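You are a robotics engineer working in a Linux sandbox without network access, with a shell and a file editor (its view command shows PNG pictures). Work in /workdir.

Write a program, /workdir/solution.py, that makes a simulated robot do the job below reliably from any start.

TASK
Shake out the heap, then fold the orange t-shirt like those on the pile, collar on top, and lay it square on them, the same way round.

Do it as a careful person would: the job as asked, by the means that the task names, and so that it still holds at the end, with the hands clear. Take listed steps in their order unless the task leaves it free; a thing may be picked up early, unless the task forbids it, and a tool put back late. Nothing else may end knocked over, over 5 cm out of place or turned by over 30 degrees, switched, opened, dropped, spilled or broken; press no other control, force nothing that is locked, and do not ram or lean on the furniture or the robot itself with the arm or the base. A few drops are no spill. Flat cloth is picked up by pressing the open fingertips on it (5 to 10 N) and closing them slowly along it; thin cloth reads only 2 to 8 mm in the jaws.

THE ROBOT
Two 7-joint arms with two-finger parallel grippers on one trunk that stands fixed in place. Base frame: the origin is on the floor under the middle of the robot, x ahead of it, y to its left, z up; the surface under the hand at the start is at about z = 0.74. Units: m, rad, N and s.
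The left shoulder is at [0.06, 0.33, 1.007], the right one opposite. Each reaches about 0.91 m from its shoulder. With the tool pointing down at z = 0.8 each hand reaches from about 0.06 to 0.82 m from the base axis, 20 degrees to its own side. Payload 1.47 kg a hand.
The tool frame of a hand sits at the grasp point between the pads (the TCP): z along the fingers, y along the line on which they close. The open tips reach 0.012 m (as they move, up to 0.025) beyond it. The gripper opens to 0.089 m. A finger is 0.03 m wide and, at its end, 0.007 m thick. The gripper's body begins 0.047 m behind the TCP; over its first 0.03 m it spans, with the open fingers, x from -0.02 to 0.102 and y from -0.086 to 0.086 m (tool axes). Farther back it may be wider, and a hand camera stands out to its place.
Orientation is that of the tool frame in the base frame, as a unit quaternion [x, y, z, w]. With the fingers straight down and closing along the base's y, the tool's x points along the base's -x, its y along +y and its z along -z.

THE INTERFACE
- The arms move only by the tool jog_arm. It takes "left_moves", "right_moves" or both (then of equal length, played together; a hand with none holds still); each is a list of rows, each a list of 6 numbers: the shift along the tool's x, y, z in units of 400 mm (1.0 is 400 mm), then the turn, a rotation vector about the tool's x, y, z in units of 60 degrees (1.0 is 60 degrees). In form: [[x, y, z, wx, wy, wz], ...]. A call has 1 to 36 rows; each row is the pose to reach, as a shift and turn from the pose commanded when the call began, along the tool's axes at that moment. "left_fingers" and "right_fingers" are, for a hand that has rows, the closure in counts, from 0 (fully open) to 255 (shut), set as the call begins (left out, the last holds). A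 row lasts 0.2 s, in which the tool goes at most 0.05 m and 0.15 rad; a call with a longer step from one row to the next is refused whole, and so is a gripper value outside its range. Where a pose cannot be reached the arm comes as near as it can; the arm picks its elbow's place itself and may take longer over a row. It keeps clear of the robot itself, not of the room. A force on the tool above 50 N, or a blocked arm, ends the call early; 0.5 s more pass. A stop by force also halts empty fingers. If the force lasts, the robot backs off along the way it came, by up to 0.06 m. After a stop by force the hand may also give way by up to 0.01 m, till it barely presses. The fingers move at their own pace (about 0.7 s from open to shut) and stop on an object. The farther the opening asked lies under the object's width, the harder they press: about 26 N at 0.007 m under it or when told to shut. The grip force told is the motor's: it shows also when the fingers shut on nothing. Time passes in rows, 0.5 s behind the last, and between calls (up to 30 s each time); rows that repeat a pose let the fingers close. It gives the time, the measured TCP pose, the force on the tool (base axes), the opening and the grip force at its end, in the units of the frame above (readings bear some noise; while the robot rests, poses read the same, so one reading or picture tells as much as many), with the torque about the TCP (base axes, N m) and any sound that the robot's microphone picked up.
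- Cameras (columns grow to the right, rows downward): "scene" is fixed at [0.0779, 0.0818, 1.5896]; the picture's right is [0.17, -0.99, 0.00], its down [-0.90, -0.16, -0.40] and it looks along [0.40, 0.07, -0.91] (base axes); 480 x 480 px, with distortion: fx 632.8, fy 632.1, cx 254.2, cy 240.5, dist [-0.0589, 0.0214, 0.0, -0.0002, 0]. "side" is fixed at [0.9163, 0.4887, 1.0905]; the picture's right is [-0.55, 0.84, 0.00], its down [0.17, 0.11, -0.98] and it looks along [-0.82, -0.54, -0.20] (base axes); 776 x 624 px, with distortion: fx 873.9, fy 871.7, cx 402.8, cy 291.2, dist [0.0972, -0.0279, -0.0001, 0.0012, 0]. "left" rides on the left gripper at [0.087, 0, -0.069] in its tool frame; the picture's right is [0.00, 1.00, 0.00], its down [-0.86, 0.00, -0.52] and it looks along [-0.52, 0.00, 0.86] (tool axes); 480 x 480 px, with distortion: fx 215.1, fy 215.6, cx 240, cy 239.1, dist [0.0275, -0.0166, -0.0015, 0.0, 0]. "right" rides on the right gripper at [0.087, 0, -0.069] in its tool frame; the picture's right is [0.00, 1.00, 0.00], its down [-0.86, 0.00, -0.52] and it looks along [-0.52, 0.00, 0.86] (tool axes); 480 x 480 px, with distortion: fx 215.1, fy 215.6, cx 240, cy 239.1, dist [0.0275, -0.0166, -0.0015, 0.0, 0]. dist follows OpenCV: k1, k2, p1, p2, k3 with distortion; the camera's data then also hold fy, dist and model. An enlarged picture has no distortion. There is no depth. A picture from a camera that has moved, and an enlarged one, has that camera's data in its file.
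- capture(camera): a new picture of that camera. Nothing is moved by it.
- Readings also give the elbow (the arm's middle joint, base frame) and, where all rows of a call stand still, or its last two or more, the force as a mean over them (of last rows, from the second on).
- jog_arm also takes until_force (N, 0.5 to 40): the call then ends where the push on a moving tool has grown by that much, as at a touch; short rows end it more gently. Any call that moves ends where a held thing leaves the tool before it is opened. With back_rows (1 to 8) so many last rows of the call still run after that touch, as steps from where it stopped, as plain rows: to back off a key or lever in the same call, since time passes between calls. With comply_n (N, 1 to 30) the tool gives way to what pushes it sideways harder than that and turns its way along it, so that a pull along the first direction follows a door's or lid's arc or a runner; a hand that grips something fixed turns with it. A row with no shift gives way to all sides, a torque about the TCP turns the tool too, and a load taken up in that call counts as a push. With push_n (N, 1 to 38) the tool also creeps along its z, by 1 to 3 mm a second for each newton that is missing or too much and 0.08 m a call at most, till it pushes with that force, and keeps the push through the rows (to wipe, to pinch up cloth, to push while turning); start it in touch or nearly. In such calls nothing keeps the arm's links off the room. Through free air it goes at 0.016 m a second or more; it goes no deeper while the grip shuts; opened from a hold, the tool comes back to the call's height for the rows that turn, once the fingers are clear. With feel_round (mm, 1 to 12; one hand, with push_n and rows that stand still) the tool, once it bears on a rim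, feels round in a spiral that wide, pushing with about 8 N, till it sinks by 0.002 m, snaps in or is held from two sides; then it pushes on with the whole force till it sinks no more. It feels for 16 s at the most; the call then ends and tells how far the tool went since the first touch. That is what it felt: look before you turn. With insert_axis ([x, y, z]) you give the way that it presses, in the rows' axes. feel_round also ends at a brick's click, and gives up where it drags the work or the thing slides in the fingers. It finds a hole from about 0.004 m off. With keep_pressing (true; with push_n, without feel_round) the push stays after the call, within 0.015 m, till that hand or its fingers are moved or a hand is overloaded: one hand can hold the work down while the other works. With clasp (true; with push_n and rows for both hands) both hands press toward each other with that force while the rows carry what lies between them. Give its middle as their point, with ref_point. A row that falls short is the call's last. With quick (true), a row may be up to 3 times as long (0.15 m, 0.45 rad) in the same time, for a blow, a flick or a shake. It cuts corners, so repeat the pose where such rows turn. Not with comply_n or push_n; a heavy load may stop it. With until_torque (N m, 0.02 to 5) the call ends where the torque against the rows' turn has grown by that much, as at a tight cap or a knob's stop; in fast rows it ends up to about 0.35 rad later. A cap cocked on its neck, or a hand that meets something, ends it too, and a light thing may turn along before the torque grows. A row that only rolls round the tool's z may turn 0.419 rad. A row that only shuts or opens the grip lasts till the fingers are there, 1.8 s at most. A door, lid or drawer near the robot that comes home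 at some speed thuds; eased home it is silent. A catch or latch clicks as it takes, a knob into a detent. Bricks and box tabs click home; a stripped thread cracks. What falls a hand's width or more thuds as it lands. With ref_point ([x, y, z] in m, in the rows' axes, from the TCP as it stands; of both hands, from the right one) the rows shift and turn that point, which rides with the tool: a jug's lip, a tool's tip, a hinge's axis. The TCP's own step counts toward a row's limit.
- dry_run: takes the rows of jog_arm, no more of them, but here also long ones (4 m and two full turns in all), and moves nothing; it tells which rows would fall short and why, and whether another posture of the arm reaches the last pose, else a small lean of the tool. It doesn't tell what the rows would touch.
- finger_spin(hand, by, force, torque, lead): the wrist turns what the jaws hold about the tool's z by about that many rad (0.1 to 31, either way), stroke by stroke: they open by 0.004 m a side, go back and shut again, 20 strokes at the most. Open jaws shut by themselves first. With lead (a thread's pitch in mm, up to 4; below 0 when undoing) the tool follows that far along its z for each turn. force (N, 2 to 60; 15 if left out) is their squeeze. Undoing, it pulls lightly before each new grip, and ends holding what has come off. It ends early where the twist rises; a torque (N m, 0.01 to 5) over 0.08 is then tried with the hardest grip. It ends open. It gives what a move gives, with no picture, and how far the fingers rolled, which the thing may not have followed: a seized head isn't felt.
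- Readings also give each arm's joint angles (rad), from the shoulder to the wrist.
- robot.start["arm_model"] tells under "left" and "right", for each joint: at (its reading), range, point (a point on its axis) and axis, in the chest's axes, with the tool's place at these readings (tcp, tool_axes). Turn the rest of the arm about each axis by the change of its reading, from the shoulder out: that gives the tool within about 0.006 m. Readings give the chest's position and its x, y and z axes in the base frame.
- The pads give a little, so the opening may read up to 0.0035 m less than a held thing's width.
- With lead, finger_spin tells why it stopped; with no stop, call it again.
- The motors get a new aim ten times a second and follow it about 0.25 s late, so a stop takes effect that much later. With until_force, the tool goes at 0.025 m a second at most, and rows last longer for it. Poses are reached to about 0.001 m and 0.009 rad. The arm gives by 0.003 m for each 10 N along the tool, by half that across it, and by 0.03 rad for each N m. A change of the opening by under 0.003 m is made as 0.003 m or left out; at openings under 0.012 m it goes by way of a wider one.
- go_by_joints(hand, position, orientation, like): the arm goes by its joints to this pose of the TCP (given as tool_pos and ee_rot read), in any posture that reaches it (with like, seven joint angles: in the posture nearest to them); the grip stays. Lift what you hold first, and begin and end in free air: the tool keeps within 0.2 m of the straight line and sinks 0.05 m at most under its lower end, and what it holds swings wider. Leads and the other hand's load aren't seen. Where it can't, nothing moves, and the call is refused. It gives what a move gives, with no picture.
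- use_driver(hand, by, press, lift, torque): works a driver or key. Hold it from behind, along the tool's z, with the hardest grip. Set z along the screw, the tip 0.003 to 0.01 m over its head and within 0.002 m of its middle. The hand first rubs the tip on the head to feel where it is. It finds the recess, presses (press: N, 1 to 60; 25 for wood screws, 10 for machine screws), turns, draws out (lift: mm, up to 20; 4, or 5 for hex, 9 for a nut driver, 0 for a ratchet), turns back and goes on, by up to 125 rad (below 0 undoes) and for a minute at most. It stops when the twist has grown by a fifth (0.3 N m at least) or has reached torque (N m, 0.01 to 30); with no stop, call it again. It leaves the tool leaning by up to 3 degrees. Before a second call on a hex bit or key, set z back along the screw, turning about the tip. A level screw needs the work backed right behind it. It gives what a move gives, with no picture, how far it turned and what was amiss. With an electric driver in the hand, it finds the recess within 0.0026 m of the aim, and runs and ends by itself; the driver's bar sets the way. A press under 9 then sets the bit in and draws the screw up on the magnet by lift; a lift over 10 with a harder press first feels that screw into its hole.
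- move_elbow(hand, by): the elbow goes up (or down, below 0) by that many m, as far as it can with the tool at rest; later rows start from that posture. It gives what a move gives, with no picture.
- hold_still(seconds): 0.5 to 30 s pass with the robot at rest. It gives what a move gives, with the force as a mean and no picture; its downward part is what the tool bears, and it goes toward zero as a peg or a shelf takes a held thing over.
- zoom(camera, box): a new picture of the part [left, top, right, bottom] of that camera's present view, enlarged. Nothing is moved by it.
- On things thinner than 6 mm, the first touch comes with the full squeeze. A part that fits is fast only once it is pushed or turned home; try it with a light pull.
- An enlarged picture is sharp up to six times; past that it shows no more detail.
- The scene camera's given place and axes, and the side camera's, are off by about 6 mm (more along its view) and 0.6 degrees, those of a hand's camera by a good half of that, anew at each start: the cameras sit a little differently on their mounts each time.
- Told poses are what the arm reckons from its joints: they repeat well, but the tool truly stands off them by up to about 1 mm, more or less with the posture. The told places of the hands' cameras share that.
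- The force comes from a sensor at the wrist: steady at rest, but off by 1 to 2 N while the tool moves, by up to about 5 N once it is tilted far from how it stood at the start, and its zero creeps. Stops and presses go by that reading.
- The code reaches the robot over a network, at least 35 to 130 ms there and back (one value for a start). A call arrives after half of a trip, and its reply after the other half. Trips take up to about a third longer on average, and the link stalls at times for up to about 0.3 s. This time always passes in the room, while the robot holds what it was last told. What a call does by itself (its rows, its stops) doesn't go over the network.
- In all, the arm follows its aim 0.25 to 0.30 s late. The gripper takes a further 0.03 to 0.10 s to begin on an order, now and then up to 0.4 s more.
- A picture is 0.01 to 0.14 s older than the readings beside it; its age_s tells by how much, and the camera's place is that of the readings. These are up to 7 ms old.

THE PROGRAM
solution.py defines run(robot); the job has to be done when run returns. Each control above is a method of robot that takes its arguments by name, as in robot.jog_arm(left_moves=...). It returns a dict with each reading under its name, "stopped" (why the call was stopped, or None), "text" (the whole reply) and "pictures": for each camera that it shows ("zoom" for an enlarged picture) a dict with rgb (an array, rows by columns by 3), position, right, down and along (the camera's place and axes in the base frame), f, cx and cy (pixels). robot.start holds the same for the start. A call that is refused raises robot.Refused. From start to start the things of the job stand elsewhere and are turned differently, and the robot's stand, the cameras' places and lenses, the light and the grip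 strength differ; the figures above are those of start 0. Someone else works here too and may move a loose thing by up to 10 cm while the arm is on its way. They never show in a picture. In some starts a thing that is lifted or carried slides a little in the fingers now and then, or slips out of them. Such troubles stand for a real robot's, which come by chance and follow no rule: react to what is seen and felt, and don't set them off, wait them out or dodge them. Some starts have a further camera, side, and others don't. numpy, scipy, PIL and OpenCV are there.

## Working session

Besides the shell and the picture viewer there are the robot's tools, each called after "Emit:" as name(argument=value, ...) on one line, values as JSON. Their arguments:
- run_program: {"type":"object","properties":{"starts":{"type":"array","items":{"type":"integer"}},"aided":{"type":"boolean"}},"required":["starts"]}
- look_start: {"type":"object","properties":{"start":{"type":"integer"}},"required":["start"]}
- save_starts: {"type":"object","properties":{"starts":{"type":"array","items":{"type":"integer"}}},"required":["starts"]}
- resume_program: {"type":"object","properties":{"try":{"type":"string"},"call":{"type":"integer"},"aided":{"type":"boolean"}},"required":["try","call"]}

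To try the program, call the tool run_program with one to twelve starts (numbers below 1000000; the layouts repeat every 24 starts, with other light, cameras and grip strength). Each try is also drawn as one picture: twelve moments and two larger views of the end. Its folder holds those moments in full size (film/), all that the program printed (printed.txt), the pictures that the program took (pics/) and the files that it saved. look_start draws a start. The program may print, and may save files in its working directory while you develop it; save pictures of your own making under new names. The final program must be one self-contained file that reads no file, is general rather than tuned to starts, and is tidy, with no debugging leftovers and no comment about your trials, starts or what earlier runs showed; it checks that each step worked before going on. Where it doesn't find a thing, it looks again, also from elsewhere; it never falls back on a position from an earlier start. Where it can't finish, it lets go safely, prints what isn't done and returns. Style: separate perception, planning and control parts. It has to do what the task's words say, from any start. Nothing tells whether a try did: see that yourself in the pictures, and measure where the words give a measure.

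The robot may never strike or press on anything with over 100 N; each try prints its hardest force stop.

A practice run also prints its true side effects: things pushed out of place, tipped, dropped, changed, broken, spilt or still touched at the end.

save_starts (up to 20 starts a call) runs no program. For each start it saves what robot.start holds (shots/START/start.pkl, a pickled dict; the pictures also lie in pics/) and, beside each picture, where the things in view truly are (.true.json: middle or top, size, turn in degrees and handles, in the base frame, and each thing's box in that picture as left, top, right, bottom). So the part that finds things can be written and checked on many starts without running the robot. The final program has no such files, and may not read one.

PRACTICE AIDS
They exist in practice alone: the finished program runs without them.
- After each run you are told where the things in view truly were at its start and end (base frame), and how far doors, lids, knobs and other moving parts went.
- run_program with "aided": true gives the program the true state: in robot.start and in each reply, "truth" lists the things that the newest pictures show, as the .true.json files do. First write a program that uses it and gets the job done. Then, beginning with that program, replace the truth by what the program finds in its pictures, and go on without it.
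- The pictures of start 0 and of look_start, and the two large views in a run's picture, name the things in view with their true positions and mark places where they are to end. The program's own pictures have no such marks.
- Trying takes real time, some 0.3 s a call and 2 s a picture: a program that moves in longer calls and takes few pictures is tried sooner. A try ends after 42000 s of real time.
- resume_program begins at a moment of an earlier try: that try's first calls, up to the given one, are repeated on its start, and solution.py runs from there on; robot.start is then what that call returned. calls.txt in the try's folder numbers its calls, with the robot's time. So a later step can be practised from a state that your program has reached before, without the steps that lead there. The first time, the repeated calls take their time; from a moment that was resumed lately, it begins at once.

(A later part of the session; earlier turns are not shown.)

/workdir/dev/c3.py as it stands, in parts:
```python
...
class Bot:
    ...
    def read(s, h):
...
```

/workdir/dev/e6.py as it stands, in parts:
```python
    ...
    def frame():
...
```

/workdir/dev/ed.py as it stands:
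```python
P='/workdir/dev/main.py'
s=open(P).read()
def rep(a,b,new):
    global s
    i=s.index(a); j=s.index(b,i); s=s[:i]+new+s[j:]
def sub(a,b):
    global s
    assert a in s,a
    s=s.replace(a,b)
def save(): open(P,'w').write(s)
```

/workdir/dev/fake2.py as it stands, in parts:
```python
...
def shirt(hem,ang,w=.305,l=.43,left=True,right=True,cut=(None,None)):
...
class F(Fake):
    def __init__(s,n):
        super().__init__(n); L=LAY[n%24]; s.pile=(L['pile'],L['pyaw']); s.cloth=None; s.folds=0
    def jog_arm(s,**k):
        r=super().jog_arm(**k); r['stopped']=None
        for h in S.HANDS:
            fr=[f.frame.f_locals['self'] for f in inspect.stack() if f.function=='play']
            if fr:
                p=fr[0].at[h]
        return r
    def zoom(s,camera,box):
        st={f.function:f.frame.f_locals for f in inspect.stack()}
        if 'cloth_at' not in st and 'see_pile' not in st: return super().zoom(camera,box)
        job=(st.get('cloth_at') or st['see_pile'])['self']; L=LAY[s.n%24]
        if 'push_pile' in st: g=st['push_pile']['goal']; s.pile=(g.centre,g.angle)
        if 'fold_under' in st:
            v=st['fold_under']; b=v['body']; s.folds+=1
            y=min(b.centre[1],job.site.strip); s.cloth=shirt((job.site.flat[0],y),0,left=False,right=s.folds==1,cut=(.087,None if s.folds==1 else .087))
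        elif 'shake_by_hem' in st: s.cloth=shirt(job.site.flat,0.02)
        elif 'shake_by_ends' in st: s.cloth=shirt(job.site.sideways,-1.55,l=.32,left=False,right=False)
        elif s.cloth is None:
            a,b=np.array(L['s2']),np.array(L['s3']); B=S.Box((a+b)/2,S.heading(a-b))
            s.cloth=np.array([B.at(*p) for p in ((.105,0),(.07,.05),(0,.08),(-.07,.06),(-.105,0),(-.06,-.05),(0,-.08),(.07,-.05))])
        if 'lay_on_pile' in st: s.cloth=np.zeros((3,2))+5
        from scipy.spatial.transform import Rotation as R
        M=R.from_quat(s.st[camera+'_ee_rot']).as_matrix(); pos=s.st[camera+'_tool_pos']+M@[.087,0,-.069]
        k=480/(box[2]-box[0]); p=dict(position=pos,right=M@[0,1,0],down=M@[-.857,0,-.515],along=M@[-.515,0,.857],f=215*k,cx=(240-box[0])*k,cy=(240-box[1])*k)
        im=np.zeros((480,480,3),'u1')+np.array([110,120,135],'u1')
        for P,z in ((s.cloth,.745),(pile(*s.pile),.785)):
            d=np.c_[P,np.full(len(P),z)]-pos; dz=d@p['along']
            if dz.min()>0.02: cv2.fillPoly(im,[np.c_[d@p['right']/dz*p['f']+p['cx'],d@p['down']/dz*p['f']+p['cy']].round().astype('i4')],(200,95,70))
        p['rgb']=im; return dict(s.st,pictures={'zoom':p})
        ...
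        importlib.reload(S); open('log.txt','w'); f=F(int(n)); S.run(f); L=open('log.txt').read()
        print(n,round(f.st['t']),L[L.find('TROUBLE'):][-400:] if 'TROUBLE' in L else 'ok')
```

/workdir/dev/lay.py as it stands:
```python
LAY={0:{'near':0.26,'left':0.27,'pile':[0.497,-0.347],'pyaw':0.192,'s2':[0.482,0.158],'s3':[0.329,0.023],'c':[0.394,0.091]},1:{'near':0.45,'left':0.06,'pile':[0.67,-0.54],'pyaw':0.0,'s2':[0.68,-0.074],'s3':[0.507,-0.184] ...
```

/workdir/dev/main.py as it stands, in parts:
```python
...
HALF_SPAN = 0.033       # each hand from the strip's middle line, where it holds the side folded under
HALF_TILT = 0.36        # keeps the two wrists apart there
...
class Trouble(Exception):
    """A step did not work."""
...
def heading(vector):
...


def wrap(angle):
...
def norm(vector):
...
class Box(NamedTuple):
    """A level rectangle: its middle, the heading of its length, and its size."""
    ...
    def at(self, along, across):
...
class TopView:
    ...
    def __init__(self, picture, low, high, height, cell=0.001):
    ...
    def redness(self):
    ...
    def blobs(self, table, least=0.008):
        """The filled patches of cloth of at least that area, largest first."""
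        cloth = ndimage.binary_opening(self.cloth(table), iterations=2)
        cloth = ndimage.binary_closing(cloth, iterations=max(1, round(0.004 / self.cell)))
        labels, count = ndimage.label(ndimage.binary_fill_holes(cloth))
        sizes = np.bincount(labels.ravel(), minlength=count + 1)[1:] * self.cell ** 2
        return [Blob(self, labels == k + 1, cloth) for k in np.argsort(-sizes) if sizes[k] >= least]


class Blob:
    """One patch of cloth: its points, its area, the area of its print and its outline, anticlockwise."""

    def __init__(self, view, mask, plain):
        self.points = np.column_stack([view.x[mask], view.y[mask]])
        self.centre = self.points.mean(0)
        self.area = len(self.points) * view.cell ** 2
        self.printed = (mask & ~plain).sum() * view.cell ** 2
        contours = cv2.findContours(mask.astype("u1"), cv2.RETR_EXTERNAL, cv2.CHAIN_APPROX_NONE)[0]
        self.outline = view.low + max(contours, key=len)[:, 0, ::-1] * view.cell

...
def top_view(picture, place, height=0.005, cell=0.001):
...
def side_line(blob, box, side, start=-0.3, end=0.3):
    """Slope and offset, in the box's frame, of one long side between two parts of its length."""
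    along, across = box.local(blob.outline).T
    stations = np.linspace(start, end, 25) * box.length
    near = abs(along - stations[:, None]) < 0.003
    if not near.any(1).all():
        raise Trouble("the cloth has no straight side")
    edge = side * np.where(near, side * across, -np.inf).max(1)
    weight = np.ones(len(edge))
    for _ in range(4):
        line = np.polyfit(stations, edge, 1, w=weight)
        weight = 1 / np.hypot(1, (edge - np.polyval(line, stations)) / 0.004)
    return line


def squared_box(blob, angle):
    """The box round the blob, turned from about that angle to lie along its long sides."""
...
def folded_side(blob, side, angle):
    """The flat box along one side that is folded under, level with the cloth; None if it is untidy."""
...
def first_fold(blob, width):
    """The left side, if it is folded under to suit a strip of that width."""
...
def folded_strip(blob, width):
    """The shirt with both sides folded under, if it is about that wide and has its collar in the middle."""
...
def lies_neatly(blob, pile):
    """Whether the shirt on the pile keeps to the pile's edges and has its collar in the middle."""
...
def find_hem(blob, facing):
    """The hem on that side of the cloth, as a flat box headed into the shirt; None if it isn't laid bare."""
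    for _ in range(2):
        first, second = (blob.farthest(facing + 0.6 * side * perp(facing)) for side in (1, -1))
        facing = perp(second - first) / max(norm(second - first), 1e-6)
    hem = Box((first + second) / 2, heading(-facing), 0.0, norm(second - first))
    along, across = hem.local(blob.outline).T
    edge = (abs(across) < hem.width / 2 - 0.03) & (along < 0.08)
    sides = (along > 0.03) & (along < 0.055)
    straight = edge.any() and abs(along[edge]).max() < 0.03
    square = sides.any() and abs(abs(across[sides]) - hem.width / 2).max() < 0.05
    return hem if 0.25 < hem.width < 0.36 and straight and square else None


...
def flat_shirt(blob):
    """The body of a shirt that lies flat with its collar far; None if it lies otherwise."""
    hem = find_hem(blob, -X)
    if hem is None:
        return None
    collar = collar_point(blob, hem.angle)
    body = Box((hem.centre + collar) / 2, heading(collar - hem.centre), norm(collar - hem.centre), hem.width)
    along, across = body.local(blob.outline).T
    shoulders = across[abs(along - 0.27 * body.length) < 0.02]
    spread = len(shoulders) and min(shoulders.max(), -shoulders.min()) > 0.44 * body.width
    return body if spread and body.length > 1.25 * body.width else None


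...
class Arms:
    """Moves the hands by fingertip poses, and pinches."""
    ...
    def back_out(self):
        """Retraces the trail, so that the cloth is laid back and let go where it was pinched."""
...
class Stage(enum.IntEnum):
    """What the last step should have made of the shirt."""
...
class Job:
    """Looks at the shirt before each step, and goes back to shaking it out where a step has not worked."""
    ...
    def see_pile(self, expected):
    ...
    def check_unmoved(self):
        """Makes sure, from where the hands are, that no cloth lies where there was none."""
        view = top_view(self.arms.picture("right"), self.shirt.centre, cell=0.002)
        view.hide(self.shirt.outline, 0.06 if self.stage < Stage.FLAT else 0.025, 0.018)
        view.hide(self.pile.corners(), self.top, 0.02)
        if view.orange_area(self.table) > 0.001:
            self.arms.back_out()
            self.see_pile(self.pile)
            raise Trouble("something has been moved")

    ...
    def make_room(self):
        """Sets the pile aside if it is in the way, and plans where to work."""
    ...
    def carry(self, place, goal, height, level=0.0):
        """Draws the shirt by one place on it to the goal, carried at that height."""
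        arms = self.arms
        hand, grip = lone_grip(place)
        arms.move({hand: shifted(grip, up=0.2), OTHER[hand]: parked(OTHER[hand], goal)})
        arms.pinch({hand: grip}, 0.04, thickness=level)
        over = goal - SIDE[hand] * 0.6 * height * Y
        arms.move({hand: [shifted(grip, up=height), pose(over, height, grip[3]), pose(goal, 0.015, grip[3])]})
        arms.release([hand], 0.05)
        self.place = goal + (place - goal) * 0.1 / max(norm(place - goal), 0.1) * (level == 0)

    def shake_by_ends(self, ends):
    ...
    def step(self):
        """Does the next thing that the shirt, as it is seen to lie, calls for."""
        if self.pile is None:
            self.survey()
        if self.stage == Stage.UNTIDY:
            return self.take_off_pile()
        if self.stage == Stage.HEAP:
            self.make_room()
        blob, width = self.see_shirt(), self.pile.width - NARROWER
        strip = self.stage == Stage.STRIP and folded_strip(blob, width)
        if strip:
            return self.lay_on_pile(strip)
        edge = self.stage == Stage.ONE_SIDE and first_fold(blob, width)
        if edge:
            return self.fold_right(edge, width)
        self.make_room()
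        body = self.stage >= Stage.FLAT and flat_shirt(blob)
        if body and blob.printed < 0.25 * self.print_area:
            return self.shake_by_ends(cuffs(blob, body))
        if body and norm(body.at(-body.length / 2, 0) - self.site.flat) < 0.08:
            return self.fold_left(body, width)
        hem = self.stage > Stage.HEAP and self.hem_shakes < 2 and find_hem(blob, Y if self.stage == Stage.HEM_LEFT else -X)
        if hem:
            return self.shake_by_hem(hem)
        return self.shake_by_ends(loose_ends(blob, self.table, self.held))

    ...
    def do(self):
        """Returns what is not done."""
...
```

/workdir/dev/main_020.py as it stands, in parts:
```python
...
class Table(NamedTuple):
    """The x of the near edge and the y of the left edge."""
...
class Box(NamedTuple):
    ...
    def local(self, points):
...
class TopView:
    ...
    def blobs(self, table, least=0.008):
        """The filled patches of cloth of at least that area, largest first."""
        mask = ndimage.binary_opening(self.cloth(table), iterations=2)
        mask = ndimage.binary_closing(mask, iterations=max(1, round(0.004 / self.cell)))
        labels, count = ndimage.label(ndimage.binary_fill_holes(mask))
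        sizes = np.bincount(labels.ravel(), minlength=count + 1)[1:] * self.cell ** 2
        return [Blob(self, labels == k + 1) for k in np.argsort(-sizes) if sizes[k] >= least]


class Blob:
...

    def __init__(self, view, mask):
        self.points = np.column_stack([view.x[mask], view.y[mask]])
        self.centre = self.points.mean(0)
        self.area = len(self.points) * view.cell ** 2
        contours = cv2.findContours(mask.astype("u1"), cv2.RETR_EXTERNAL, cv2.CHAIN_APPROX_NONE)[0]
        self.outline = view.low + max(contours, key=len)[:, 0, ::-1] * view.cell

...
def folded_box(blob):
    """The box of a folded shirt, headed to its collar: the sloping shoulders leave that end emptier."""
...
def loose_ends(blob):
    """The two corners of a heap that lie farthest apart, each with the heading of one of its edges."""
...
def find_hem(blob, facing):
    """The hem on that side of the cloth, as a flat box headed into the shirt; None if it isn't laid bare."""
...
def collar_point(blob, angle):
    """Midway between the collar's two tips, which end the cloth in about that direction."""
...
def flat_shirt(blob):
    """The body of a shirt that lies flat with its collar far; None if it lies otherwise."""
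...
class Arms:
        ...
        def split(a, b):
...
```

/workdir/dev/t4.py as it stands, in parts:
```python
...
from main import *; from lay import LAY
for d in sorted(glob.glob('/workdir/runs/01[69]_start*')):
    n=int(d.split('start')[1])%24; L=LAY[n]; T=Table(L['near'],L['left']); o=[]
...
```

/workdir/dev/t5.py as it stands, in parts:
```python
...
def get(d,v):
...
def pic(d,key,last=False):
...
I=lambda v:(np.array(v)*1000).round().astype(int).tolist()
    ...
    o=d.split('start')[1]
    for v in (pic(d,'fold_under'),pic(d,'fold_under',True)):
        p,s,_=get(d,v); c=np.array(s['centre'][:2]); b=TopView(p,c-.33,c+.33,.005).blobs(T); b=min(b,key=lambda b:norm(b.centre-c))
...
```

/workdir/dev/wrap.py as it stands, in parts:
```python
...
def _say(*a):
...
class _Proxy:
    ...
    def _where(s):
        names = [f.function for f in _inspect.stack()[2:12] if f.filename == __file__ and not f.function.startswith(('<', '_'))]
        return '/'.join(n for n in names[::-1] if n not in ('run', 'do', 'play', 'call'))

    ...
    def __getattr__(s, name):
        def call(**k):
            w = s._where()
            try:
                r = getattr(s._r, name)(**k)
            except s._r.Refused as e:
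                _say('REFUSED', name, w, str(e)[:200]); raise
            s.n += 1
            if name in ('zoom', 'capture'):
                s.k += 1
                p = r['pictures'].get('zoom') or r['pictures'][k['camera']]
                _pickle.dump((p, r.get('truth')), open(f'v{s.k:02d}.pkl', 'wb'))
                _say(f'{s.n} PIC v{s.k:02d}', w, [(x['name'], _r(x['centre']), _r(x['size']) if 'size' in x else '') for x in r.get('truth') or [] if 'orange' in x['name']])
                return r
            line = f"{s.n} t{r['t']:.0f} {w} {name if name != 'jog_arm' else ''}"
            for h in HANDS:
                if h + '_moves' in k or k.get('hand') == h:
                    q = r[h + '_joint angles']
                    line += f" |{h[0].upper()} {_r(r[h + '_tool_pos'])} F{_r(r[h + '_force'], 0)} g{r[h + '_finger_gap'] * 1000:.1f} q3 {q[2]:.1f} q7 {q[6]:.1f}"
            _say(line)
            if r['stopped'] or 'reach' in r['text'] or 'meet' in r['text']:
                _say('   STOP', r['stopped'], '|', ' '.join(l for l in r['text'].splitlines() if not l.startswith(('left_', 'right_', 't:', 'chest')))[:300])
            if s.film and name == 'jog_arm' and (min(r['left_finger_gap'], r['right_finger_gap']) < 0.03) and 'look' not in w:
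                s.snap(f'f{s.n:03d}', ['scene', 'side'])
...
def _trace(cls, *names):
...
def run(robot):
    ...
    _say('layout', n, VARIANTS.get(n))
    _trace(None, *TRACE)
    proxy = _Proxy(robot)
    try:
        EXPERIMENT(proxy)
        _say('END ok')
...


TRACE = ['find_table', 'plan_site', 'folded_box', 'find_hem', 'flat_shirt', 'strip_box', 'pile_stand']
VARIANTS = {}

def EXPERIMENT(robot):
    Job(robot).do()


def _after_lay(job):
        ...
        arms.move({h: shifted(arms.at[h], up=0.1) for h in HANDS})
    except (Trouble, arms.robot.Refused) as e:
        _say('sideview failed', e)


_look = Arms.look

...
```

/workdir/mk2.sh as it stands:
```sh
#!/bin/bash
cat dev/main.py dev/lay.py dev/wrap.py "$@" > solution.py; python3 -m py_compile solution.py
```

```bash
cd /workdir && cat > /tmp/e.py <<'E'
import sys; sys.path.insert(0,'/workdir/dev')
from ed import *
sub('''        self.place = goal + (place - goal) * 0.1 / max(norm(place - goal), 0.1) * (level == 0)
''','''        self.place = goal
''')
sub('''            self.arms.back_out()
            self.see_pile(self.pile)
''','''            self.see_pile(self.pile)
''')
sub('''        if self.stage == Stage.HEAP:
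            self.make_room()
''','')
sub('''    if not near.any(1).all():
        raise Trouble("the cloth has no straight side")
''','')
save()
w=open('/workdir/dev/wrap.py').read()
w=w.replace("'strip_box', 'pile_stand']","'first_fold', 'folded_strip', 'pile_stand', 'camera_error', 'lies_neatly']")
w=w.replace("    _trace(None, *TRACE)\n","    _trace(None, *TRACE)\n    _trace(TopView, 'orange_area'); _trace(Arms, 'feel_height', 'shake')\n    globals()['print'] = lambda *a: _say('PRINT', *a)\n")
w=w.replace("def EXPERIMENT(robot):\n    Job(robot).do()","def EXPERIMENT(robot):\n    _say('UNDONE', Job(robot).do())")
w=w.replace("n not in ('run', 'do', 'play', 'call')","n not in ('run', 'do', 'play', 'call', 'EXPERIMENT', 'tried', 'step', 'traced', 'picture', 'look_from')")
w=w.replace("(min(r['left_finger_gap'], r['right_finger_gap']) < 0.03) and 'look' not in w","(min(r['left_finger_gap'], r['right_finger_gap']) < 0.015) and 'pinch' not in w")
w=w[:w.index('_look = Arms.look')]+'''_cop = Job.cloth_on_pile


def _cop2(self, *a):
    if _inspect.stack()[1].function == 'lay_on_pile':
        _after_lay(self)
    return _cop(self, *a)


Job.cloth_on_pile = _cop2
'''
w=w.replace("""    except (Trouble, arms.robot.Refused) as e:
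        _say('sideview failed', e)
""","""    except (Trouble, arms.robot.Refused) as e:
        _say('sideview failed', e)
    arms.robot.film = True
""")
open('/workdir/dev/wrap.py','w').write(w)
f=open('/workdir/dev/fake2.py').read()
a=f.index("        st={f.function"); b=f.index("        from scipy.spatial")
f=f[:a]+'''        st={f.function:f.frame.f_locals for f in inspect.stack()}
        if 'scan' in st: return super().zoom(camera,box)
        job=st['do']['self']; L=LAY[s.n%24]; G=S.Stage
        if 'slide_pile' in st: g=st['slide_pile']['goal']; s.pile=(g.centre,g.angle)
        if job.stage in (G.ONE_SIDE,G.STRIP):
            y=job.site.strip; s.cloth=shirt((job.site.flat[0],y),0,left=False,right=job.stage==G.ONE_SIDE,cut=(.084,None if job.stage==G.ONE_SIDE else .084))
        elif job.stage==G.FLAT: s.cloth=shirt(job.site.flat,0.02)
        elif job.stage==G.HEM_LEFT: s.cloth=shirt(job.site.sideways,-1.55,l=.32,left=False,right=False)
        elif job.stage==G.HEAP:
            a,b=np.array(L['s2']),np.array(L['s3']); B=S.Box((a+b)/2,S.heading(a-b))
            if s.carried: B=B._replace(centre=np.array([.58,.18]))
            s.cloth=np.array([B.at(*p) for p in ((.105,0),(.07,.05),(0,.08),(-.07,.06),(-.105,0),(-.06,-.05),(0,-.08),(.07,-.05))])
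        else: s.cloth=np.zeros((3,2))+5
'''+f[b:]
f=f.replace("s.folds=0","s.carried=False")
a=f.index("        for h in S.HANDS:\n            fr="); b=f.index("        return r")
f=f[:a]+'''        fs=[x.function for x in inspect.stack()]
        if 'carry' in fs: s.carried=True
        if 'feel_height' in fs and 'until_force' in k: s.st['right_tool_pos'][2]+=.048; r=dict(s.st,stopped='force')
        if 'shake' in fs and 'until_force' in k and 'shake_by_ends' in fs:
            s.st['left_tool_pos'][1]-=.045; s.st['right_tool_pos'][1]+=.045; r=dict(s.st,stopped='force')
'''+f[b:]
f=f.replace("print(n,round(f.st['t']),L[L.find('TROUBLE'):][-400:] if 'TROUBLE' in L else 'ok')","print(n,round(f.st['t']),L[L.find('TROUBLE'):][-400:] if 'TROUBLE' in L else 'ok',[l for l in L.splitlines() if l.startswith(('PRINT','UNDONE'))][:3])")
open('/workdir/dev/fake2.py','w').write(f)
E
python3 /tmp/e.py; cat > dev/x21.py <<'E'
VARIANTS = {n: {} for n in range(24)}
E
./mk2.sh dev/x21.py && python3 dev/fake2.py 0 1 19 4
```

```text
Traceback (most recent call last):
  File "/workdir/solution.py", line 1148, in run
    EXPERIMENT(proxy)
    ~~~~~~~~~~^^^^^^^
  File "/workdir/solution.py", line 1163, in EXPERIMENT
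    _say('UNDONE', Job(robot).do())
                   ~~~~~~~~~~~~~^^
  File "/workdir/solution.py", line 1040, in do
    self.tried(self.step)
    ~~~~~~~~~~^^^^^^^^^^^
  File "/workdir/solution.py", line 1028, in tried
    action()
    ~~~~~~^^
  File "/workdir/solution.py", line 1004, in step
    self.survey()
    ~~~~~~~~~~~^^
  File "/workdir/solution.py", line 837, in survey
    self.arms.release(HANDS, OPEN)
    ~~~~~~~~~~~~~~~~~^^^^^^^^^^^^^
  File "/workdir/solution.py", line 694, in release
    self.play({hand: [self.at[hand]] for hand in hands}, opening)
    ~~~~~~~~~^^^^^^^^^^^^^^^^^^^^^^^^^^^^^^^^^^^^^^^^^^^^^^^^^^^^
  File "/workdir/solution.py", line 645, in play
    self.reply = self.robot.jog_arm(**call, **options)
                 ~~~~~~~~~~~~~~~~~~^^^^^^^^^^^^^^^^^^^
  File "/workdir/solution.py", line 1104, in call
    _say(line)
    ~~~~^^^^^^
  File "/workdir/solution.py", line 1059, in _say
    print(*a, file=f)
    ~~~~~^^^^^^^^^^^^
TypeError: run.<locals>.<lambda>() got an unexpected keyword argument 'file'

During handling of the above exception, another exception occurred:

Traceback (most recent call last):
  File "/workdir/dev/fake2.py", line 53, in <module>
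    importlib.reload(S); open('log.txt','w'); f=F(int(n)); S.run(f); L=open('log.txt').read()
                                                           ~~~~~^^^
  File "/workdir/solution.py", line 1151, in run
    _say('TROUBLE', _tb.format_exc()[-700:])
    ~~~~^^^^^^^^^^^^^^^^^^^^^^^^^^^^^^^^^^^^
  File "/workdir/solution.py", line 1059, in _say
    print(*a, file=f)
    ~~~~~^^^^^^^^^^^^
TypeError: run.<locals>.<lambda>() got an unexpected keyword argument 'file'
```

```bash
cd /workdir && sed -i "s/        print(\*a, file=f)/        f.write(' '.join(map(str, a)) + '\\\\n')/" dev/wrap.py && ./mk2.sh dev/x21.py && python3 dev/fake2.py 0 1 19 4; cat > dev/t6.py <<'E'
import sys; sys.path.insert(0,'/workdir/dev')
from t5 import *
import main_020 as O
for d in sorted(glob.glob('/workdir/runs/01[69]_start*')+glob.glob('/workdir/runs/020_start*')):
    n=int(d.split('start')[1])%24; L=LAY[n]; T=Table(L['near'],L['left']); o=[]
    def blob(v,pile=False,h=.005):
        p,s,P=get(d,v); c=np.array((P if pile else s)['centre'][:2]); return min(top_view(p,c,h).blobs(T),key=lambda b:norm(b.centre-c))
    b=blob(3,True,.045); pa=b.printed; PB=folded_box(b); W=PB.width-.012
    b=blob(4); e=sorted(loose_ends(b,T,[]),key=lambda e:e[0][0]); e0=sorted(O.loose_ends(b),key=lambda e:e[0][0])
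    o.append('ends %d %d'%(max(norm(a[0]-c[0]) for a,c in zip(e,e0))*1000,max(abs(wrap(a[1]-c[1])) for a,c in zip(e,e0))*57))
    v=pic(d,'shake_by_ends')
    if v: h=find_hem(blob(v),Y); o.append('H%s'%(h and I(h.width)))
    v=pic(d,'shake_by_hem')
    if v: b=blob(v); h=flat_shirt(b); o.append('F%s print %.2f'%(h and I(h[2:]),b.printed/pa))
    v=pic(d,'fold_under')
    if v: o.append('1:%s'%bool(first_fold(blob(v),W)))
    if v and v!=pic(d,'fold_under',True): o.append('2:%s'%bool(folded_strip(blob(v+1),W)))
    v=pic(d,'lay_on_pile')
    if v:
        B=folded_box(blob(v-1,True,.045)); b=blob(v,True,.068); l=B.local(b.outline)
        o.append('N:%s %s %s %s'%(lies_neatly(b,B),I(abs(l).max(0)-[B.length/2,B.width/2]),I(np.ptp(l,axis=0)-[B.length,B.width]),I(B.local(collar_point(b,B.angle))[1])))
    print(d[14:].replace('start',''),*o)
E
python3 dev/t6.py
```

```text
0 280 ok ['UNDONE []']
1 197 ok ['UNDONE []']
19 203 ok ['UNDONE []']
4 225 ok ['UNDONE []']
016_0 ends 2 0 H308 F[425, 305] print 0.88 1:True 2:True N:False [11, 22] [5, 39] 54
016_11 ends 2 0
016_13 ends 1 0 H302 F[428, 297] print 0.98 1:True 2:True N:False [11, 27] [12, 38] 17
016_14 ends 2 0
016_16 ends 0 0
016_2 ends 2 0 H303
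016_22 ends 2 0
016_4 ends 2 0 H290 F[422, 297] print 0.79 1:True 2:False
016_5 ends 2 0
016_7 ends 0 0 H293 F[411, 305] print 0.66 1:True 2:True N:False [8, 32] [11, 55] 22
016_8 ends 1 0
016_9 ends 1 0 H299 F[411, 312] print 0.86 1:True 2:True N:False [17, 25] [21, 41] 7
019_0 ends 0 0 H310 F[421, 304] print 1.08 1:True 2:True N:False [5, 26] [2, 44] -14
019_11 ends 1 0 H306 F[419, 303] print 0.78 1:True 2:True N:True [6, 9] [7, 15] 3
019_13 ends 0 0 H300 F[418, 298] print 0.98 1:True 2:True N:True [9, 17] [9, 30] -4
019_14 ends 0 0 H292 F[411, 286] print 0.94 1:True 2:True N:True [9, 20] [12, 33] -2
019_16 ends 1 0 H304 F[420, 313] print 0.87
019_2 ends 1 0 H298 F[421, 310] print 1.26 1:True 2:True N:False [7, 26] [14, 30] 35
019_22 ends 1 0 H301 F[413, 292] print 0.92
019_4 ends 0 0
019_5 ends 2 0 H307
019_7 ends 0 0 H299 F[414, 293] print 0.85 1:True 2:True N:False [7, 29] [5, 37] 11
019_8 ends 2 0 H308 F[419, 305] print 0.46 1:True 2:True N:False [8, 23] [4, 37] -5
019_9 ends 2 0 H299 F[412, 315] print 0.75 1:True 2:True N:True [15, 18] [14, 24] 0
020_0 ends 1 0 H309 F[427, 303] print 0.39 1:True 2:True N:False [13, 33] [12, 34] -17
020_1 ends 2 0 H300
020_10 ends 2 0 H307 F[423, 316] print 0.82 1:True 2:True N:True [15, 16] [16, 18] -11
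020_12 ends 4 1 H302 F[415, 293] print 0.45 1:True 2:True N:True [5, 12] [7, 15] -14
020_15 ends 1 0 H300 F[419, 296] print 0.72 1:True 2:True N:True [6, 21] [8, 27] 4
020_17 ends 2 0 H305 F[424, 296] print 0.35 1:True 2:True N:True [10, 18] [10, 28] -13
020_18 ends 0 0 H310 F[422, 302] print 0.99 1:True 2:True N:True [4, 9] [1, 13] -5
020_20 ends 2 0 H302 F[426, 290] print 0.94 1:True 2:True N:True [5, 15] [6, 24] -8
020_21 ends 2 0 H307 F[413, 304] print 0.51 1:True 2:True N:True [8, 17] [13, 23] 14
020_23 ends 2 0 H297 F[409, 293] print 0.94 1:True 2:True N:True [13, 12] [13, 10] 0
020_3 ends 0 0 H297 F[418, 295] print 0.39 1:True 2:True N:True [8, 15] [8, 18] -7
020_6 ends 0 0 H306 F[410, 285] print 0.54 1:True 2:True N:True [10, 27] [6, 32] -2
```

```bash
cd /workdir && cat > /tmp/e.py <<'E'
import sys; sys.path.insert(0,'/workdir/dev')
from ed import *
sub('''        cloth = ndimage.binary_closing(cloth, iterations=max(1, round(0.004 / self.cell)))
        labels, count = ndimage.label(ndimage.binary_fill_holes(cloth))
''','''        closed = ndimage.binary_closing(cloth, iterations=max(1, round(0.004 / self.cell)))
        labels, count = ndimage.label(ndimage.binary_fill_holes(closed))
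''')
sub("facing + 0.6 * side","facing + 0.8 * side")
sub('''    body = Box((hem.centre + collar) / 2, heading(collar - hem.centre), norm(collar - hem.centre), hem.width)
''','''    body = Box((hem.centre + collar) / 2, heading(collar - hem.centre), norm(collar - hem.centre), hem.width)
    waist = np.mean([np.polyval(side_line(blob, body, side, -0.4, -0.05), -body.length / 4) for side in (1, -1)])
    body = body._replace(centre=body.at(0, waist / 1.5), angle=body.angle - waist / (0.75 * body.length))
''')
save()
E
python3 /tmp/e.py; python3 dev/t6.py | grep -oE "^[0-9_]+|F.* print [0-9.]+" | tr '\n' ' '; python3 - <<'E'
import sys; sys.path.insert(0,'/workdir/dev')
from t5 import *
d='/workdir/runs/016_start4'; p,s,P=get(d,8); c=np.array(s['centre'][:2]); L=LAY[4]; b=top_view(p,c).blobs(Table(L['near'],L['left']))[0]
B=squared_box(b,0.); print(B,[folded_side(b,k,B.angle) for k in(1,-1)],B.local(collar_point(b,B.angle)))
E
python3 dev/ov.py 2 400 0.27 runs/016_start4/v08.pkl runs/020_start6/v06.pkl
```

```text
016_0 F[425, 305] print 0.95 016_11 016_13 F[428, 297] print 0.99 016_14 016_16 016_2 016_22 016_4 F[422, 297] print 0.80 016_5 016_7 F[408, 313] print 0.70 016_8 016_9 F[411, 312] print 0.86 019_0 F[421, 304] print 1.08 019_11 F[419, 303] print 0.82 019_13 F[413, 313] print 0.98 019_14 F[411, 286] print 0.99 019_16 F[420, 313] print 0.86 019_2 F[421, 310] print 1.50 019_22 F[413, 292] print 0.92 019_4 019_5 019_7 F[414, 293] print 0.85 019_8 F[419, 305] print 0.77 019_9 F[412, 315] print 0.79 020_0 F[426, 306] print 0.45 020_1 020_10 F[423, 316] print 0.83 020_12 F[415, 293] print 0.67 020_15 F[419, 296] print 0.48 020_17 F[424, 296] print 0.56 020_18 F[422, 302] print 0.99 020_20 F[424, 295] print 0.95 020_21 F[413, 304] print 0.42 020_23 F[409, 293] print 0.94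 020_3 F[418, 295] print 0.49 020_6 F[410, 285] print 0.73 Box(centre=array([0.47653359, 0.02014462]), angle=np.float64(0.03925284896143477), length=np.float64(0.44093792150473754), width=np.float64(0.17832211350381297)) [Box(centre=array([0.47282269, 0.10712299]), angle=np.float64(0.042672465546839775), length=np.float64(0.4410746164000884), width=0.0), Box(centre=array([ 0.4797071 , -0.06568427]), angle=np.float64(0.03698064858943468), length=np.float64(0.4408442417248875), width=0.0)] [ 0.21796796 -0.02972118]
```

View /workdir/view/m.png

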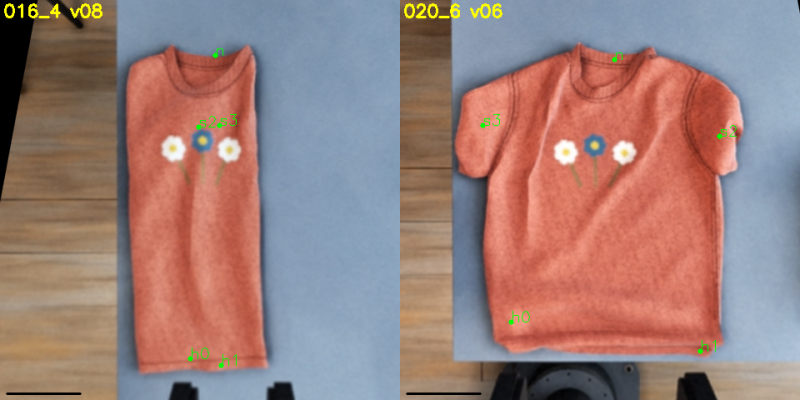

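```bash
cd /workdir && cat > /tmp/e.py <<'E'
import sys; sys.path.insert(0,'/workdir/dev')
from ed import *
sub('''        closed = ndimage.binary_closing(cloth, iterations=max(1, round(0.004 / self.cell)))
        labels, count = ndimage.label(ndimage.binary_fill_holes(closed))
''','''        cloth = ndimage.binary_closing(cloth, iterations=max(1, round(0.004 / self.cell)))
        labels, count = ndimage.label(ndimage.binary_fill_holes(cloth))
''')
sub("Blob(self, labels == k + 1, cloth)","Blob(self, labels == k + 1)")
sub("def __init__(self, view, mask, plain):","def __init__(self, view, mask):")
sub("(mask & ~plain).sum() * view.cell ** 2","(mask & (view.redness() < 0.05)).sum() * view.cell ** 2")
sub("blob.printed < 0.25 * self.print_area","blob.printed < min(0.0005, 0.3 * self.print_area)")
save()
E
python3 /tmp/e.py; sed -i 's|b.printed/pa|b.printed*1000|' dev/t6.py; python3 dev/t6.py | grep -oE "print [0-9.]+" | cut -c7- | tr '\n' ' '
cat > dev/x21.py <<'E'
VARIANTS = {n: {} for n in range(24)}
for n in (2, 5, 8, 14):
    VARIANTS[n].update(HALF_SPAN=0.025, HALF_TILT=0.40)
E
./mk2.sh dev/x21.py && python3 dev/fake2.py 2 19 22
```

```text
1.61 1.99 1.91 1.78 1.77 1.64 1.35 2.01 1.92 1.72 50.82 1.48 1.86 1.89 1.80 1.70 1.99 1.88 1.65 1.89 2.06 1.60 1.53 1.78 1.85 1.94 2 214 ok ['UNDONE []']
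19 203 ok ['UNDONE []']
22 195 ok ['UNDONE []']
```

Emit:
run_program(starts=[24,25,26,28,29,30,31,32,38,40,43,46], aided=true)

```text
start 24: the program ran to its end; ended at 259 s after 155 calls; force stops 0; side effects: none; picture: runs/021_start24/film.png
truly, at the start (base frame, m): orange t-shirt middle [0.394, 0.091, 0.772], its own corners (two of the hem, then the upper outer ends) [[0.414, 0.014, 0.741], [0.392, 0.084, 0.741], [0.482, 0.158, 0.741], [0.329, 0.023, 0.741]], the middle of its top edge [0.401, 0.178, 0.745], 21% lying open; folded orange t-shirt middle [0.497, -0.347, 0.783], turned -79.0 degrees; folded orange t-shirt middle [0.495, -0.351, 0.762], turned -80.0 degrees; pile board middle [0.492, -0.351, 0.746], turned -80.0 degrees
truly, at the end (base frame, m): orange t-shirt middle [0.48, -0.337, 0.809], its own corners (two of the hem, then the upper outer ends) [[0.559, -0.307, 0.822], [0.561, -0.346, 0.817], [0.494, -0.293, 0.817], [0.53, -0.358, 0.813]], the middle of its top edge [0.585, -0.315, 0.795], 25% lying open; folded orange t-shirt middle [0.496, -0.338, 0.783], turned -78.0 degrees; folded orange t-shirt middle [0.494, -0.342, 0.762], turned -79.0 degrees; pile board middle [0.491, -0.342, 0.746], turned -78.0 degrees

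start 25: the simulator could not run this start; take another

start 26: the program ran to its end; ended at 246 s after 156 calls; force stops 0; side effects: none; picture: runs/021_start26/film.png
truly, at the start (base frame, m): orange t-shirt middle [0.481, -0.057, 0.772], its own corners (two of the hem, then the upper outer ends) [[0.48, -0.137, 0.741], [0.477, -0.064, 0.741], [0.583, -0.015, 0.741], [0.4, -0.107, 0.741]], the middle of its top edge [0.509, 0.025, 0.745], 21% lying open
truly, at the end (base frame, m): orange t-shirt middle [0.541, -0.467, 0.809], its own corners (two of the hem, then the upper outer ends) [[0.65, -0.479, 0.8], [0.606, -0.539, 0.807], [0.602, -0.448, 0.812], [0.546, -0.495, 0.803]], the middle of its top edge [0.638, -0.527, 0.797], 25% lying open; folded orange t-shirt middle [0.555, -0.477, 0.783], turned -118.0 degrees; folded orange t-shirt middle [0.551, -0.478, 0.762], turned -119.0 degrees; pile board middle [0.549, -0.476, 0.746], turned -118.0 degrees

start 28: the program ran to its end; ended at 260 s after 161 calls; force stops 0; side effects: none; picture: runs/021_start28/film.png
truly, at the start (base frame, m): orange t-shirt middle [0.378, -0.086, 0.772], its own corners (two of the hem, then the upper outer ends) [[0.394, -0.164, 0.741], [0.376, -0.094, 0.741], [0.469, -0.023, 0.741], [0.31, -0.152, 0.741]], the middle of its top edge [0.388, 0.0, 0.745], 20% lying open; folded orange t-shirt middle [0.415, -0.535, 0.783], turned -74.0 degrees; folded orange t-shirt middle [0.413, -0.539, 0.762], turned -76.0 degrees
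truly, at the end (base frame, m): orange t-shirt middle [0.403, -0.53, 0.809], its own corners (two of the hem, then the upper outer ends) [[0.487, -0.466, 0.805], [0.487, -0.522, 0.808], [0.427, -0.481, 0.812], [0.45, -0.539, 0.817]], the middle of its top edge [0.504, -0.498, 0.795], 25% lying open; folded orange t-shirt middle [0.414, -0.527, 0.783], turned -73.0 degrees; folded orange t-shirt middle [0.413, -0.531, 0.762], turned -74.0 degrees; pile board middle [0.41, -0.531, 0.746], turned -73.0 degrees

start 29: the program ran to its end; ended at 247 s after 152 calls; force stops 0; side effects: none; picture: runs/021_start29/film.png
truly, at the start (base frame, m): orange t-shirt middle [0.634, 0.09, 0.772], its own corners (two of the hem, then the upper outer ends) [[0.654, 0.013, 0.741], [0.632, 0.083, 0.741], [0.722, 0.157, 0.741], [0.569, 0.022, 0.741]], the middle of its top edge [0.641, 0.177, 0.745], 21% lying open; folded orange t-shirt middle [0.626, -0.444, 0.783], turned -81.0 degrees; folded orange t-shirt middle [0.624, -0.448, 0.762], turned -82.0 degrees
truly, at the end (base frame, m): orange t-shirt middle [0.61, -0.439, 0.81], its own corners (two of the hem, then the upper outer ends) [[0.698, -0.357, 0.801], [0.701, -0.448, 0.802], [0.652, -0.439, 0.811], [0.625, -0.435, 0.816]], the middle of its top edge [0.719, -0.431, 0.795], 26% lying open; folded orange t-shirt middle [0.624, -0.439, 0.783], turned -80.0 degrees; folded orange t-shirt middle [0.622, -0.442, 0.762], turned -81.0 degrees; pile board middle [0.619, -0.442, 0.746], turned -80.0 degrees

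start 30: the program ran to its end; ended at 770 s after 443 calls; force stops 0; side effects: none; picture: runs/021_start30/film.png
truly, at the start (base frame, m): orange t-shirt middle [0.545, -0.043, 0.772], its own corners (two of the hem, then the upper outer ends) [[0.521, -0.118, 0.741], [0.54, -0.048, 0.741], [0.655, -0.033, 0.741], [0.454, -0.066, 0.741]], the middle of its top edge [0.597, 0.027, 0.745], 20% lying open; folded orange t-shirt middle [0.578, -0.485, 0.783], turned -92.0 degrees; folded orange t-shirt middle [0.575, -0.488, 0.762], turned -94.0 degrees; pile board middle [0.572, -0.488, 0.746], turned -93.0 degrees
truly, at the end (base frame, m): orange t-shirt middle [0.582, -0.226, 0.752], its own corners (two of the hem, then the upper outer ends) [[0.407, -0.22, 0.75], [0.564, -0.208, 0.742], [0.812, -0.147, 0.748], [0.458, -0.126, 0.741]], the middle of its top edge [0.687, -0.163, 0.751], 41% lying open; folded orange t-shirt middle [0.587, -0.481, 0.783], turned -91.0 degrees; folded orange t-shirt middle [0.584, -0.484, 0.762], turned -93.0 degrees; pile board middle [0.581, -0.483, 0.746], turned -92.0 degrees

start 31: the program ran to its end; ended at 237 s after 152 calls; force stops 0; side effects: none; picture: runs/021_start31/film.png
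truly, at the start (base frame, m): orange t-shirt middle [0.434, -0.052, 0.772], its own corners (two of the hem, then the upper outer ends) [[0.406, -0.126, 0.741], [0.428, -0.056, 0.741], [0.544, -0.047, 0.741], [0.341, -0.07, 0.741]], the middle of its top edge [0.488, 0.016, 0.745], 20% lying open; folded orange t-shirt middle [0.435, -0.423, 0.783], turned -100.0 degrees; folded orange t-shirt middle [0.432, -0.425, 0.762], turned -101.0 degrees; pile board middle [0.429, -0.424, 0.746], turned -100.0 degrees
truly, at the end (base frame, m): orange t-shirt middle [0.428, -0.408, 0.81], its own corners (two of the hem, then the upper outer ends) [[0.532, -0.371, 0.795], [0.515, -0.469, 0.803], [0.479, -0.381, 0.82], [0.462, -0.459, 0.805]], the middle of its top edge [0.531, -0.416, 0.797], 25% lying open; folded orange t-shirt middle [0.439, -0.415, 0.783], turned -98.0 degrees; folded orange t-shirt middle [0.436, -0.418, 0.762], turned -99.0 degrees; pile board middle [0.433, -0.417, 0.746], turned -98.0 degrees

start 32: the program ran to its end; ended at 261 s after 156 calls; force stops 0; side effects: none; picture: runs/021_start32/film.png
truly, at the start (base frame, m): orange t-shirt middle [0.517, -0.058, 0.772], its own corners (two of the hem, then the upper outer ends) [[0.515, -0.138, 0.741], [0.513, -0.065, 0.741], [0.619, -0.017, 0.741], [0.436, -0.107, 0.741]], the middle of its top edge [0.546, 0.024, 0.745], 21% lying open
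truly, at the end (base frame, m): orange t-shirt middle [0.52, -0.463, 0.812], its own corners (two of the hem, then the upper outer ends) [[0.61, -0.431, 0.801], [0.604, -0.45, 0.826], [0.535, -0.432, 0.809], [0.545, -0.457, 0.816]], the middle of its top edge [0.614, -0.416, 0.797], 23% lying open; folded orange t-shirt middle [0.536, -0.461, 0.783], turned -70.0 degrees; folded orange t-shirt middle [0.534, -0.465, 0.762], turned -71.0 degrees; pile board middle [0.531, -0.465, 0.746], turned -71.0 degrees

start 38: the program ran to its end; ended at 256 s after 156 calls; force stops 0; side effects: none; picture: runs/021_start38/film.png
truly, at the start (base frame, m): orange t-shirt middle [0.463, -0.087, 0.772], its own corners (two of the hem, then the upper outer ends) [[0.448, -0.165, 0.741], [0.458, -0.093, 0.741], [0.57, -0.062, 0.741], [0.375, -0.122, 0.741]], the middle of its top edge [0.504, -0.011, 0.745], 21% lying open; folded orange t-shirt middle [0.509, -0.467, 0.783], turned -107.0 degrees; folded orange t-shirt middle [0.505, -0.469, 0.762], turned -108.0 degrees; pile board middle [0.503, -0.468, 0.746], turned -108.0 degrees
truly, at the end (base frame, m): orange t-shirt middle [0.499, -0.45, 0.807], its own corners (two of the hem, then the upper outer ends) [[0.607, -0.435, 0.795], [0.582, -0.51, 0.802], [0.54, -0.423, 0.806], [0.529, -0.521, 0.806]], the middle of its top edge [0.606, -0.486, 0.795], 26% lying open; folded orange t-shirt middle [0.51, -0.455, 0.783], turned -106.0 degrees; folded orange t-shirt middle [0.506, -0.457, 0.762], turned -107.0 degrees; pile board middle [0.504, -0.456, 0.746], turned -106.0 degrees

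start 40: the program ran to its end; ended at 739 s after 478 calls; force stops 0; side effects: none; picture: runs/021_start40/film.png
truly, at the start (base frame, m): orange t-shirt middle [0.475, 0.053, 0.772], its own corners (two of the hem, then the upper outer ends) [[0.483, -0.026, 0.741], [0.471, 0.046, 0.741], [0.571, 0.106, 0.741], [0.4, -0.006, 0.741]], the middle of its top edge [0.494, 0.137, 0.745], 21% lying open; folded orange t-shirt middle [0.497, -0.404, 0.783], turned -75.0 degrees; folded orange t-shirt middle [0.496, -0.408, 0.762], turned -76.0 degrees; pile board middle [0.493, -0.408, 0.746], turned -76.0 degrees
truly, at the end (base frame, m): orange t-shirt middle [0.476, 0.004, 0.749], its own corners (two of the hem, then the upper outer ends) [[0.248, 0.006, 0.747], [0.268, -0.012, 0.746], [0.593, 0.048, 0.744], [0.592, -0.006, 0.741]], the middle of its top edge [0.672, -0.007, 0.743], 43% lying open; folded orange t-shirt middle [0.502, -0.394, 0.783], turned -73.0 degrees; folded orange t-shirt middle [0.5, -0.398, 0.762], turned -74.0 degrees; pile board middle [0.497, -0.398, 0.746], turned -73.0 degrees

start 43: the simulator could not run this start; take another

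start 46: the program ran to its end; ended at 262 s after 154 calls; force stops 0; side effects: none; picture: runs/021_start46/film.png
truly, at the start (base frame, m): orange t-shirt middle [0.623, -0.131, 0.772], its own corners (two of the hem, then the upper outer ends) [[0.62, -0.21, 0.741], [0.619, -0.138, 0.741], [0.726, -0.092, 0.741], [0.541, -0.178, 0.741]], the middle of its top edge [0.654, -0.05, 0.745], 20% lying open
truly, at the end (base frame, m): orange t-shirt middle [0.615, -0.496, 0.808], its own corners (two of the hem, then the upper outer ends) [[0.728, -0.455, 0.795], [0.687, -0.541, 0.822], [0.661, -0.476, 0.811], [0.664, -0.52, 0.801]], the middle of its top edge [0.72, -0.519, 0.801], 27% lying open; folded orange t-shirt middle [0.625, -0.501, 0.783], turned -97.0 degrees; folded orange t-shirt middle [0.622, -0.504, 0.762], turned -98.0 degrees; pile board middle [0.619, -0.503, 0.746], turned -98.0 degrees
```

```bash
cd /workdir && ls runs | grep 021 | tr '\n' ' '; echo; for d in $(ls -d runs/021_start* | sort -V); do echo "${d##*/} $(grep -E 'camera_error|feel_height [-0-9]' $d/log.txt | cut -c1-60 | tr '\n' ' ') areas: $(grep '= orange_area' $d/log.txt | awk '{printf "%.0f ", $3*1e6}') | $(grep -E '^PRINT|^UNDONE|^TROUBLE' $d/log.txt | sort | uniq -c | cut -c1-110 | tr '\n' ' ')"; done; ls runs/021_start25 runs/021_start43 2>&1 | head
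```

```text
021_start24 021_start25 021_start26 021_start28 021_start29 021_start30 021_start31 021_start32 021_start38 021_start40 021_start43 021_start46 
021_start24   = feel_height 0.05310004798608414 []   = camera_error [-0.00130781  0.00080321] []  areas: 0 0 0 0 0  |       1 UNDONE [] 
021_start25   = feel_height 0.05320004799068989 []   = camera_error [-0.00014806 -0.00204697] []  areas: 0 0 0 0 0  | 
021_start26   = feel_height 0.05240043178885523 []   = camera_error [0.00293117 0.00224335] []  areas: 0 0 0 0 0  |       1 UNDONE [] 
021_start28   = feel_height 0.053500191844797595 []   = camera_error [-0.00023456 -0.00053687] []  areas: 0 0 0 0 0  |       1 UNDONE [] 
021_start29   = feel_height 0.05320004794960498 []   = camera_error [0.00236268 0.00065761] []  areas: 0 0 0 0 0  |       1 UNDONE [] 
021_start30   = feel_height 0.05300024017941396 []   = camera_error [0.00148193 0.00011762] []  areas: 0 16 0 0 0 0 0 0 0 0 0 0 0 0 204 0  |       1 UNDONE ['the shirt is not spread flat, folded or laid on the pile'] 
021_start31   = feel_height 0.05300004801488456 []   = camera_error [-0.00155725  0.00483874] []  areas: 0 0 0 0 0  |       1 UNDONE [] 
021_start32   = feel_height 0.053200047976923126 []   = camera_error [ 0.00156524 -0.00115073] []  areas: 0 0 0 0 0  |       1 UNDONE [] 
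021_start38   = feel_height 0.05330004803607513 []   = camera_error [-0.00054455  0.00312133] []  areas: 0 0 0 0 0  |       1 UNDONE [] 
021_start40   = feel_height 0.05390009593601064 []   = camera_error [ 0.00073973 -0.00487551] []  areas: 0 0 0 0 0 0 0 4 0 0 0 0 0 0 0 0 0  |       1 UNDONE ['the shirt is only partly folded, and not on the pile'] 
021_start43   = feel_height 0.05300004802526126 []   = camera_error [-0.00728602  0.00336861] []  areas: 0 0 0  | 
021_start46   = feel_height 0.05320004796455424 []   = camera_error [-0.00035612 -0.00369406] []  areas: 0 0 0 0 0  |       1 UNDONE [] 
runs/021_start25:
f019_scene.jpg
f019_side.jpg
f022_scene.jpg
f022_side.jpg
f025_scene.jpg
f025_side.jpg
f028_scene.jpg
f028_side.jpg
f044_scene.jpg
```

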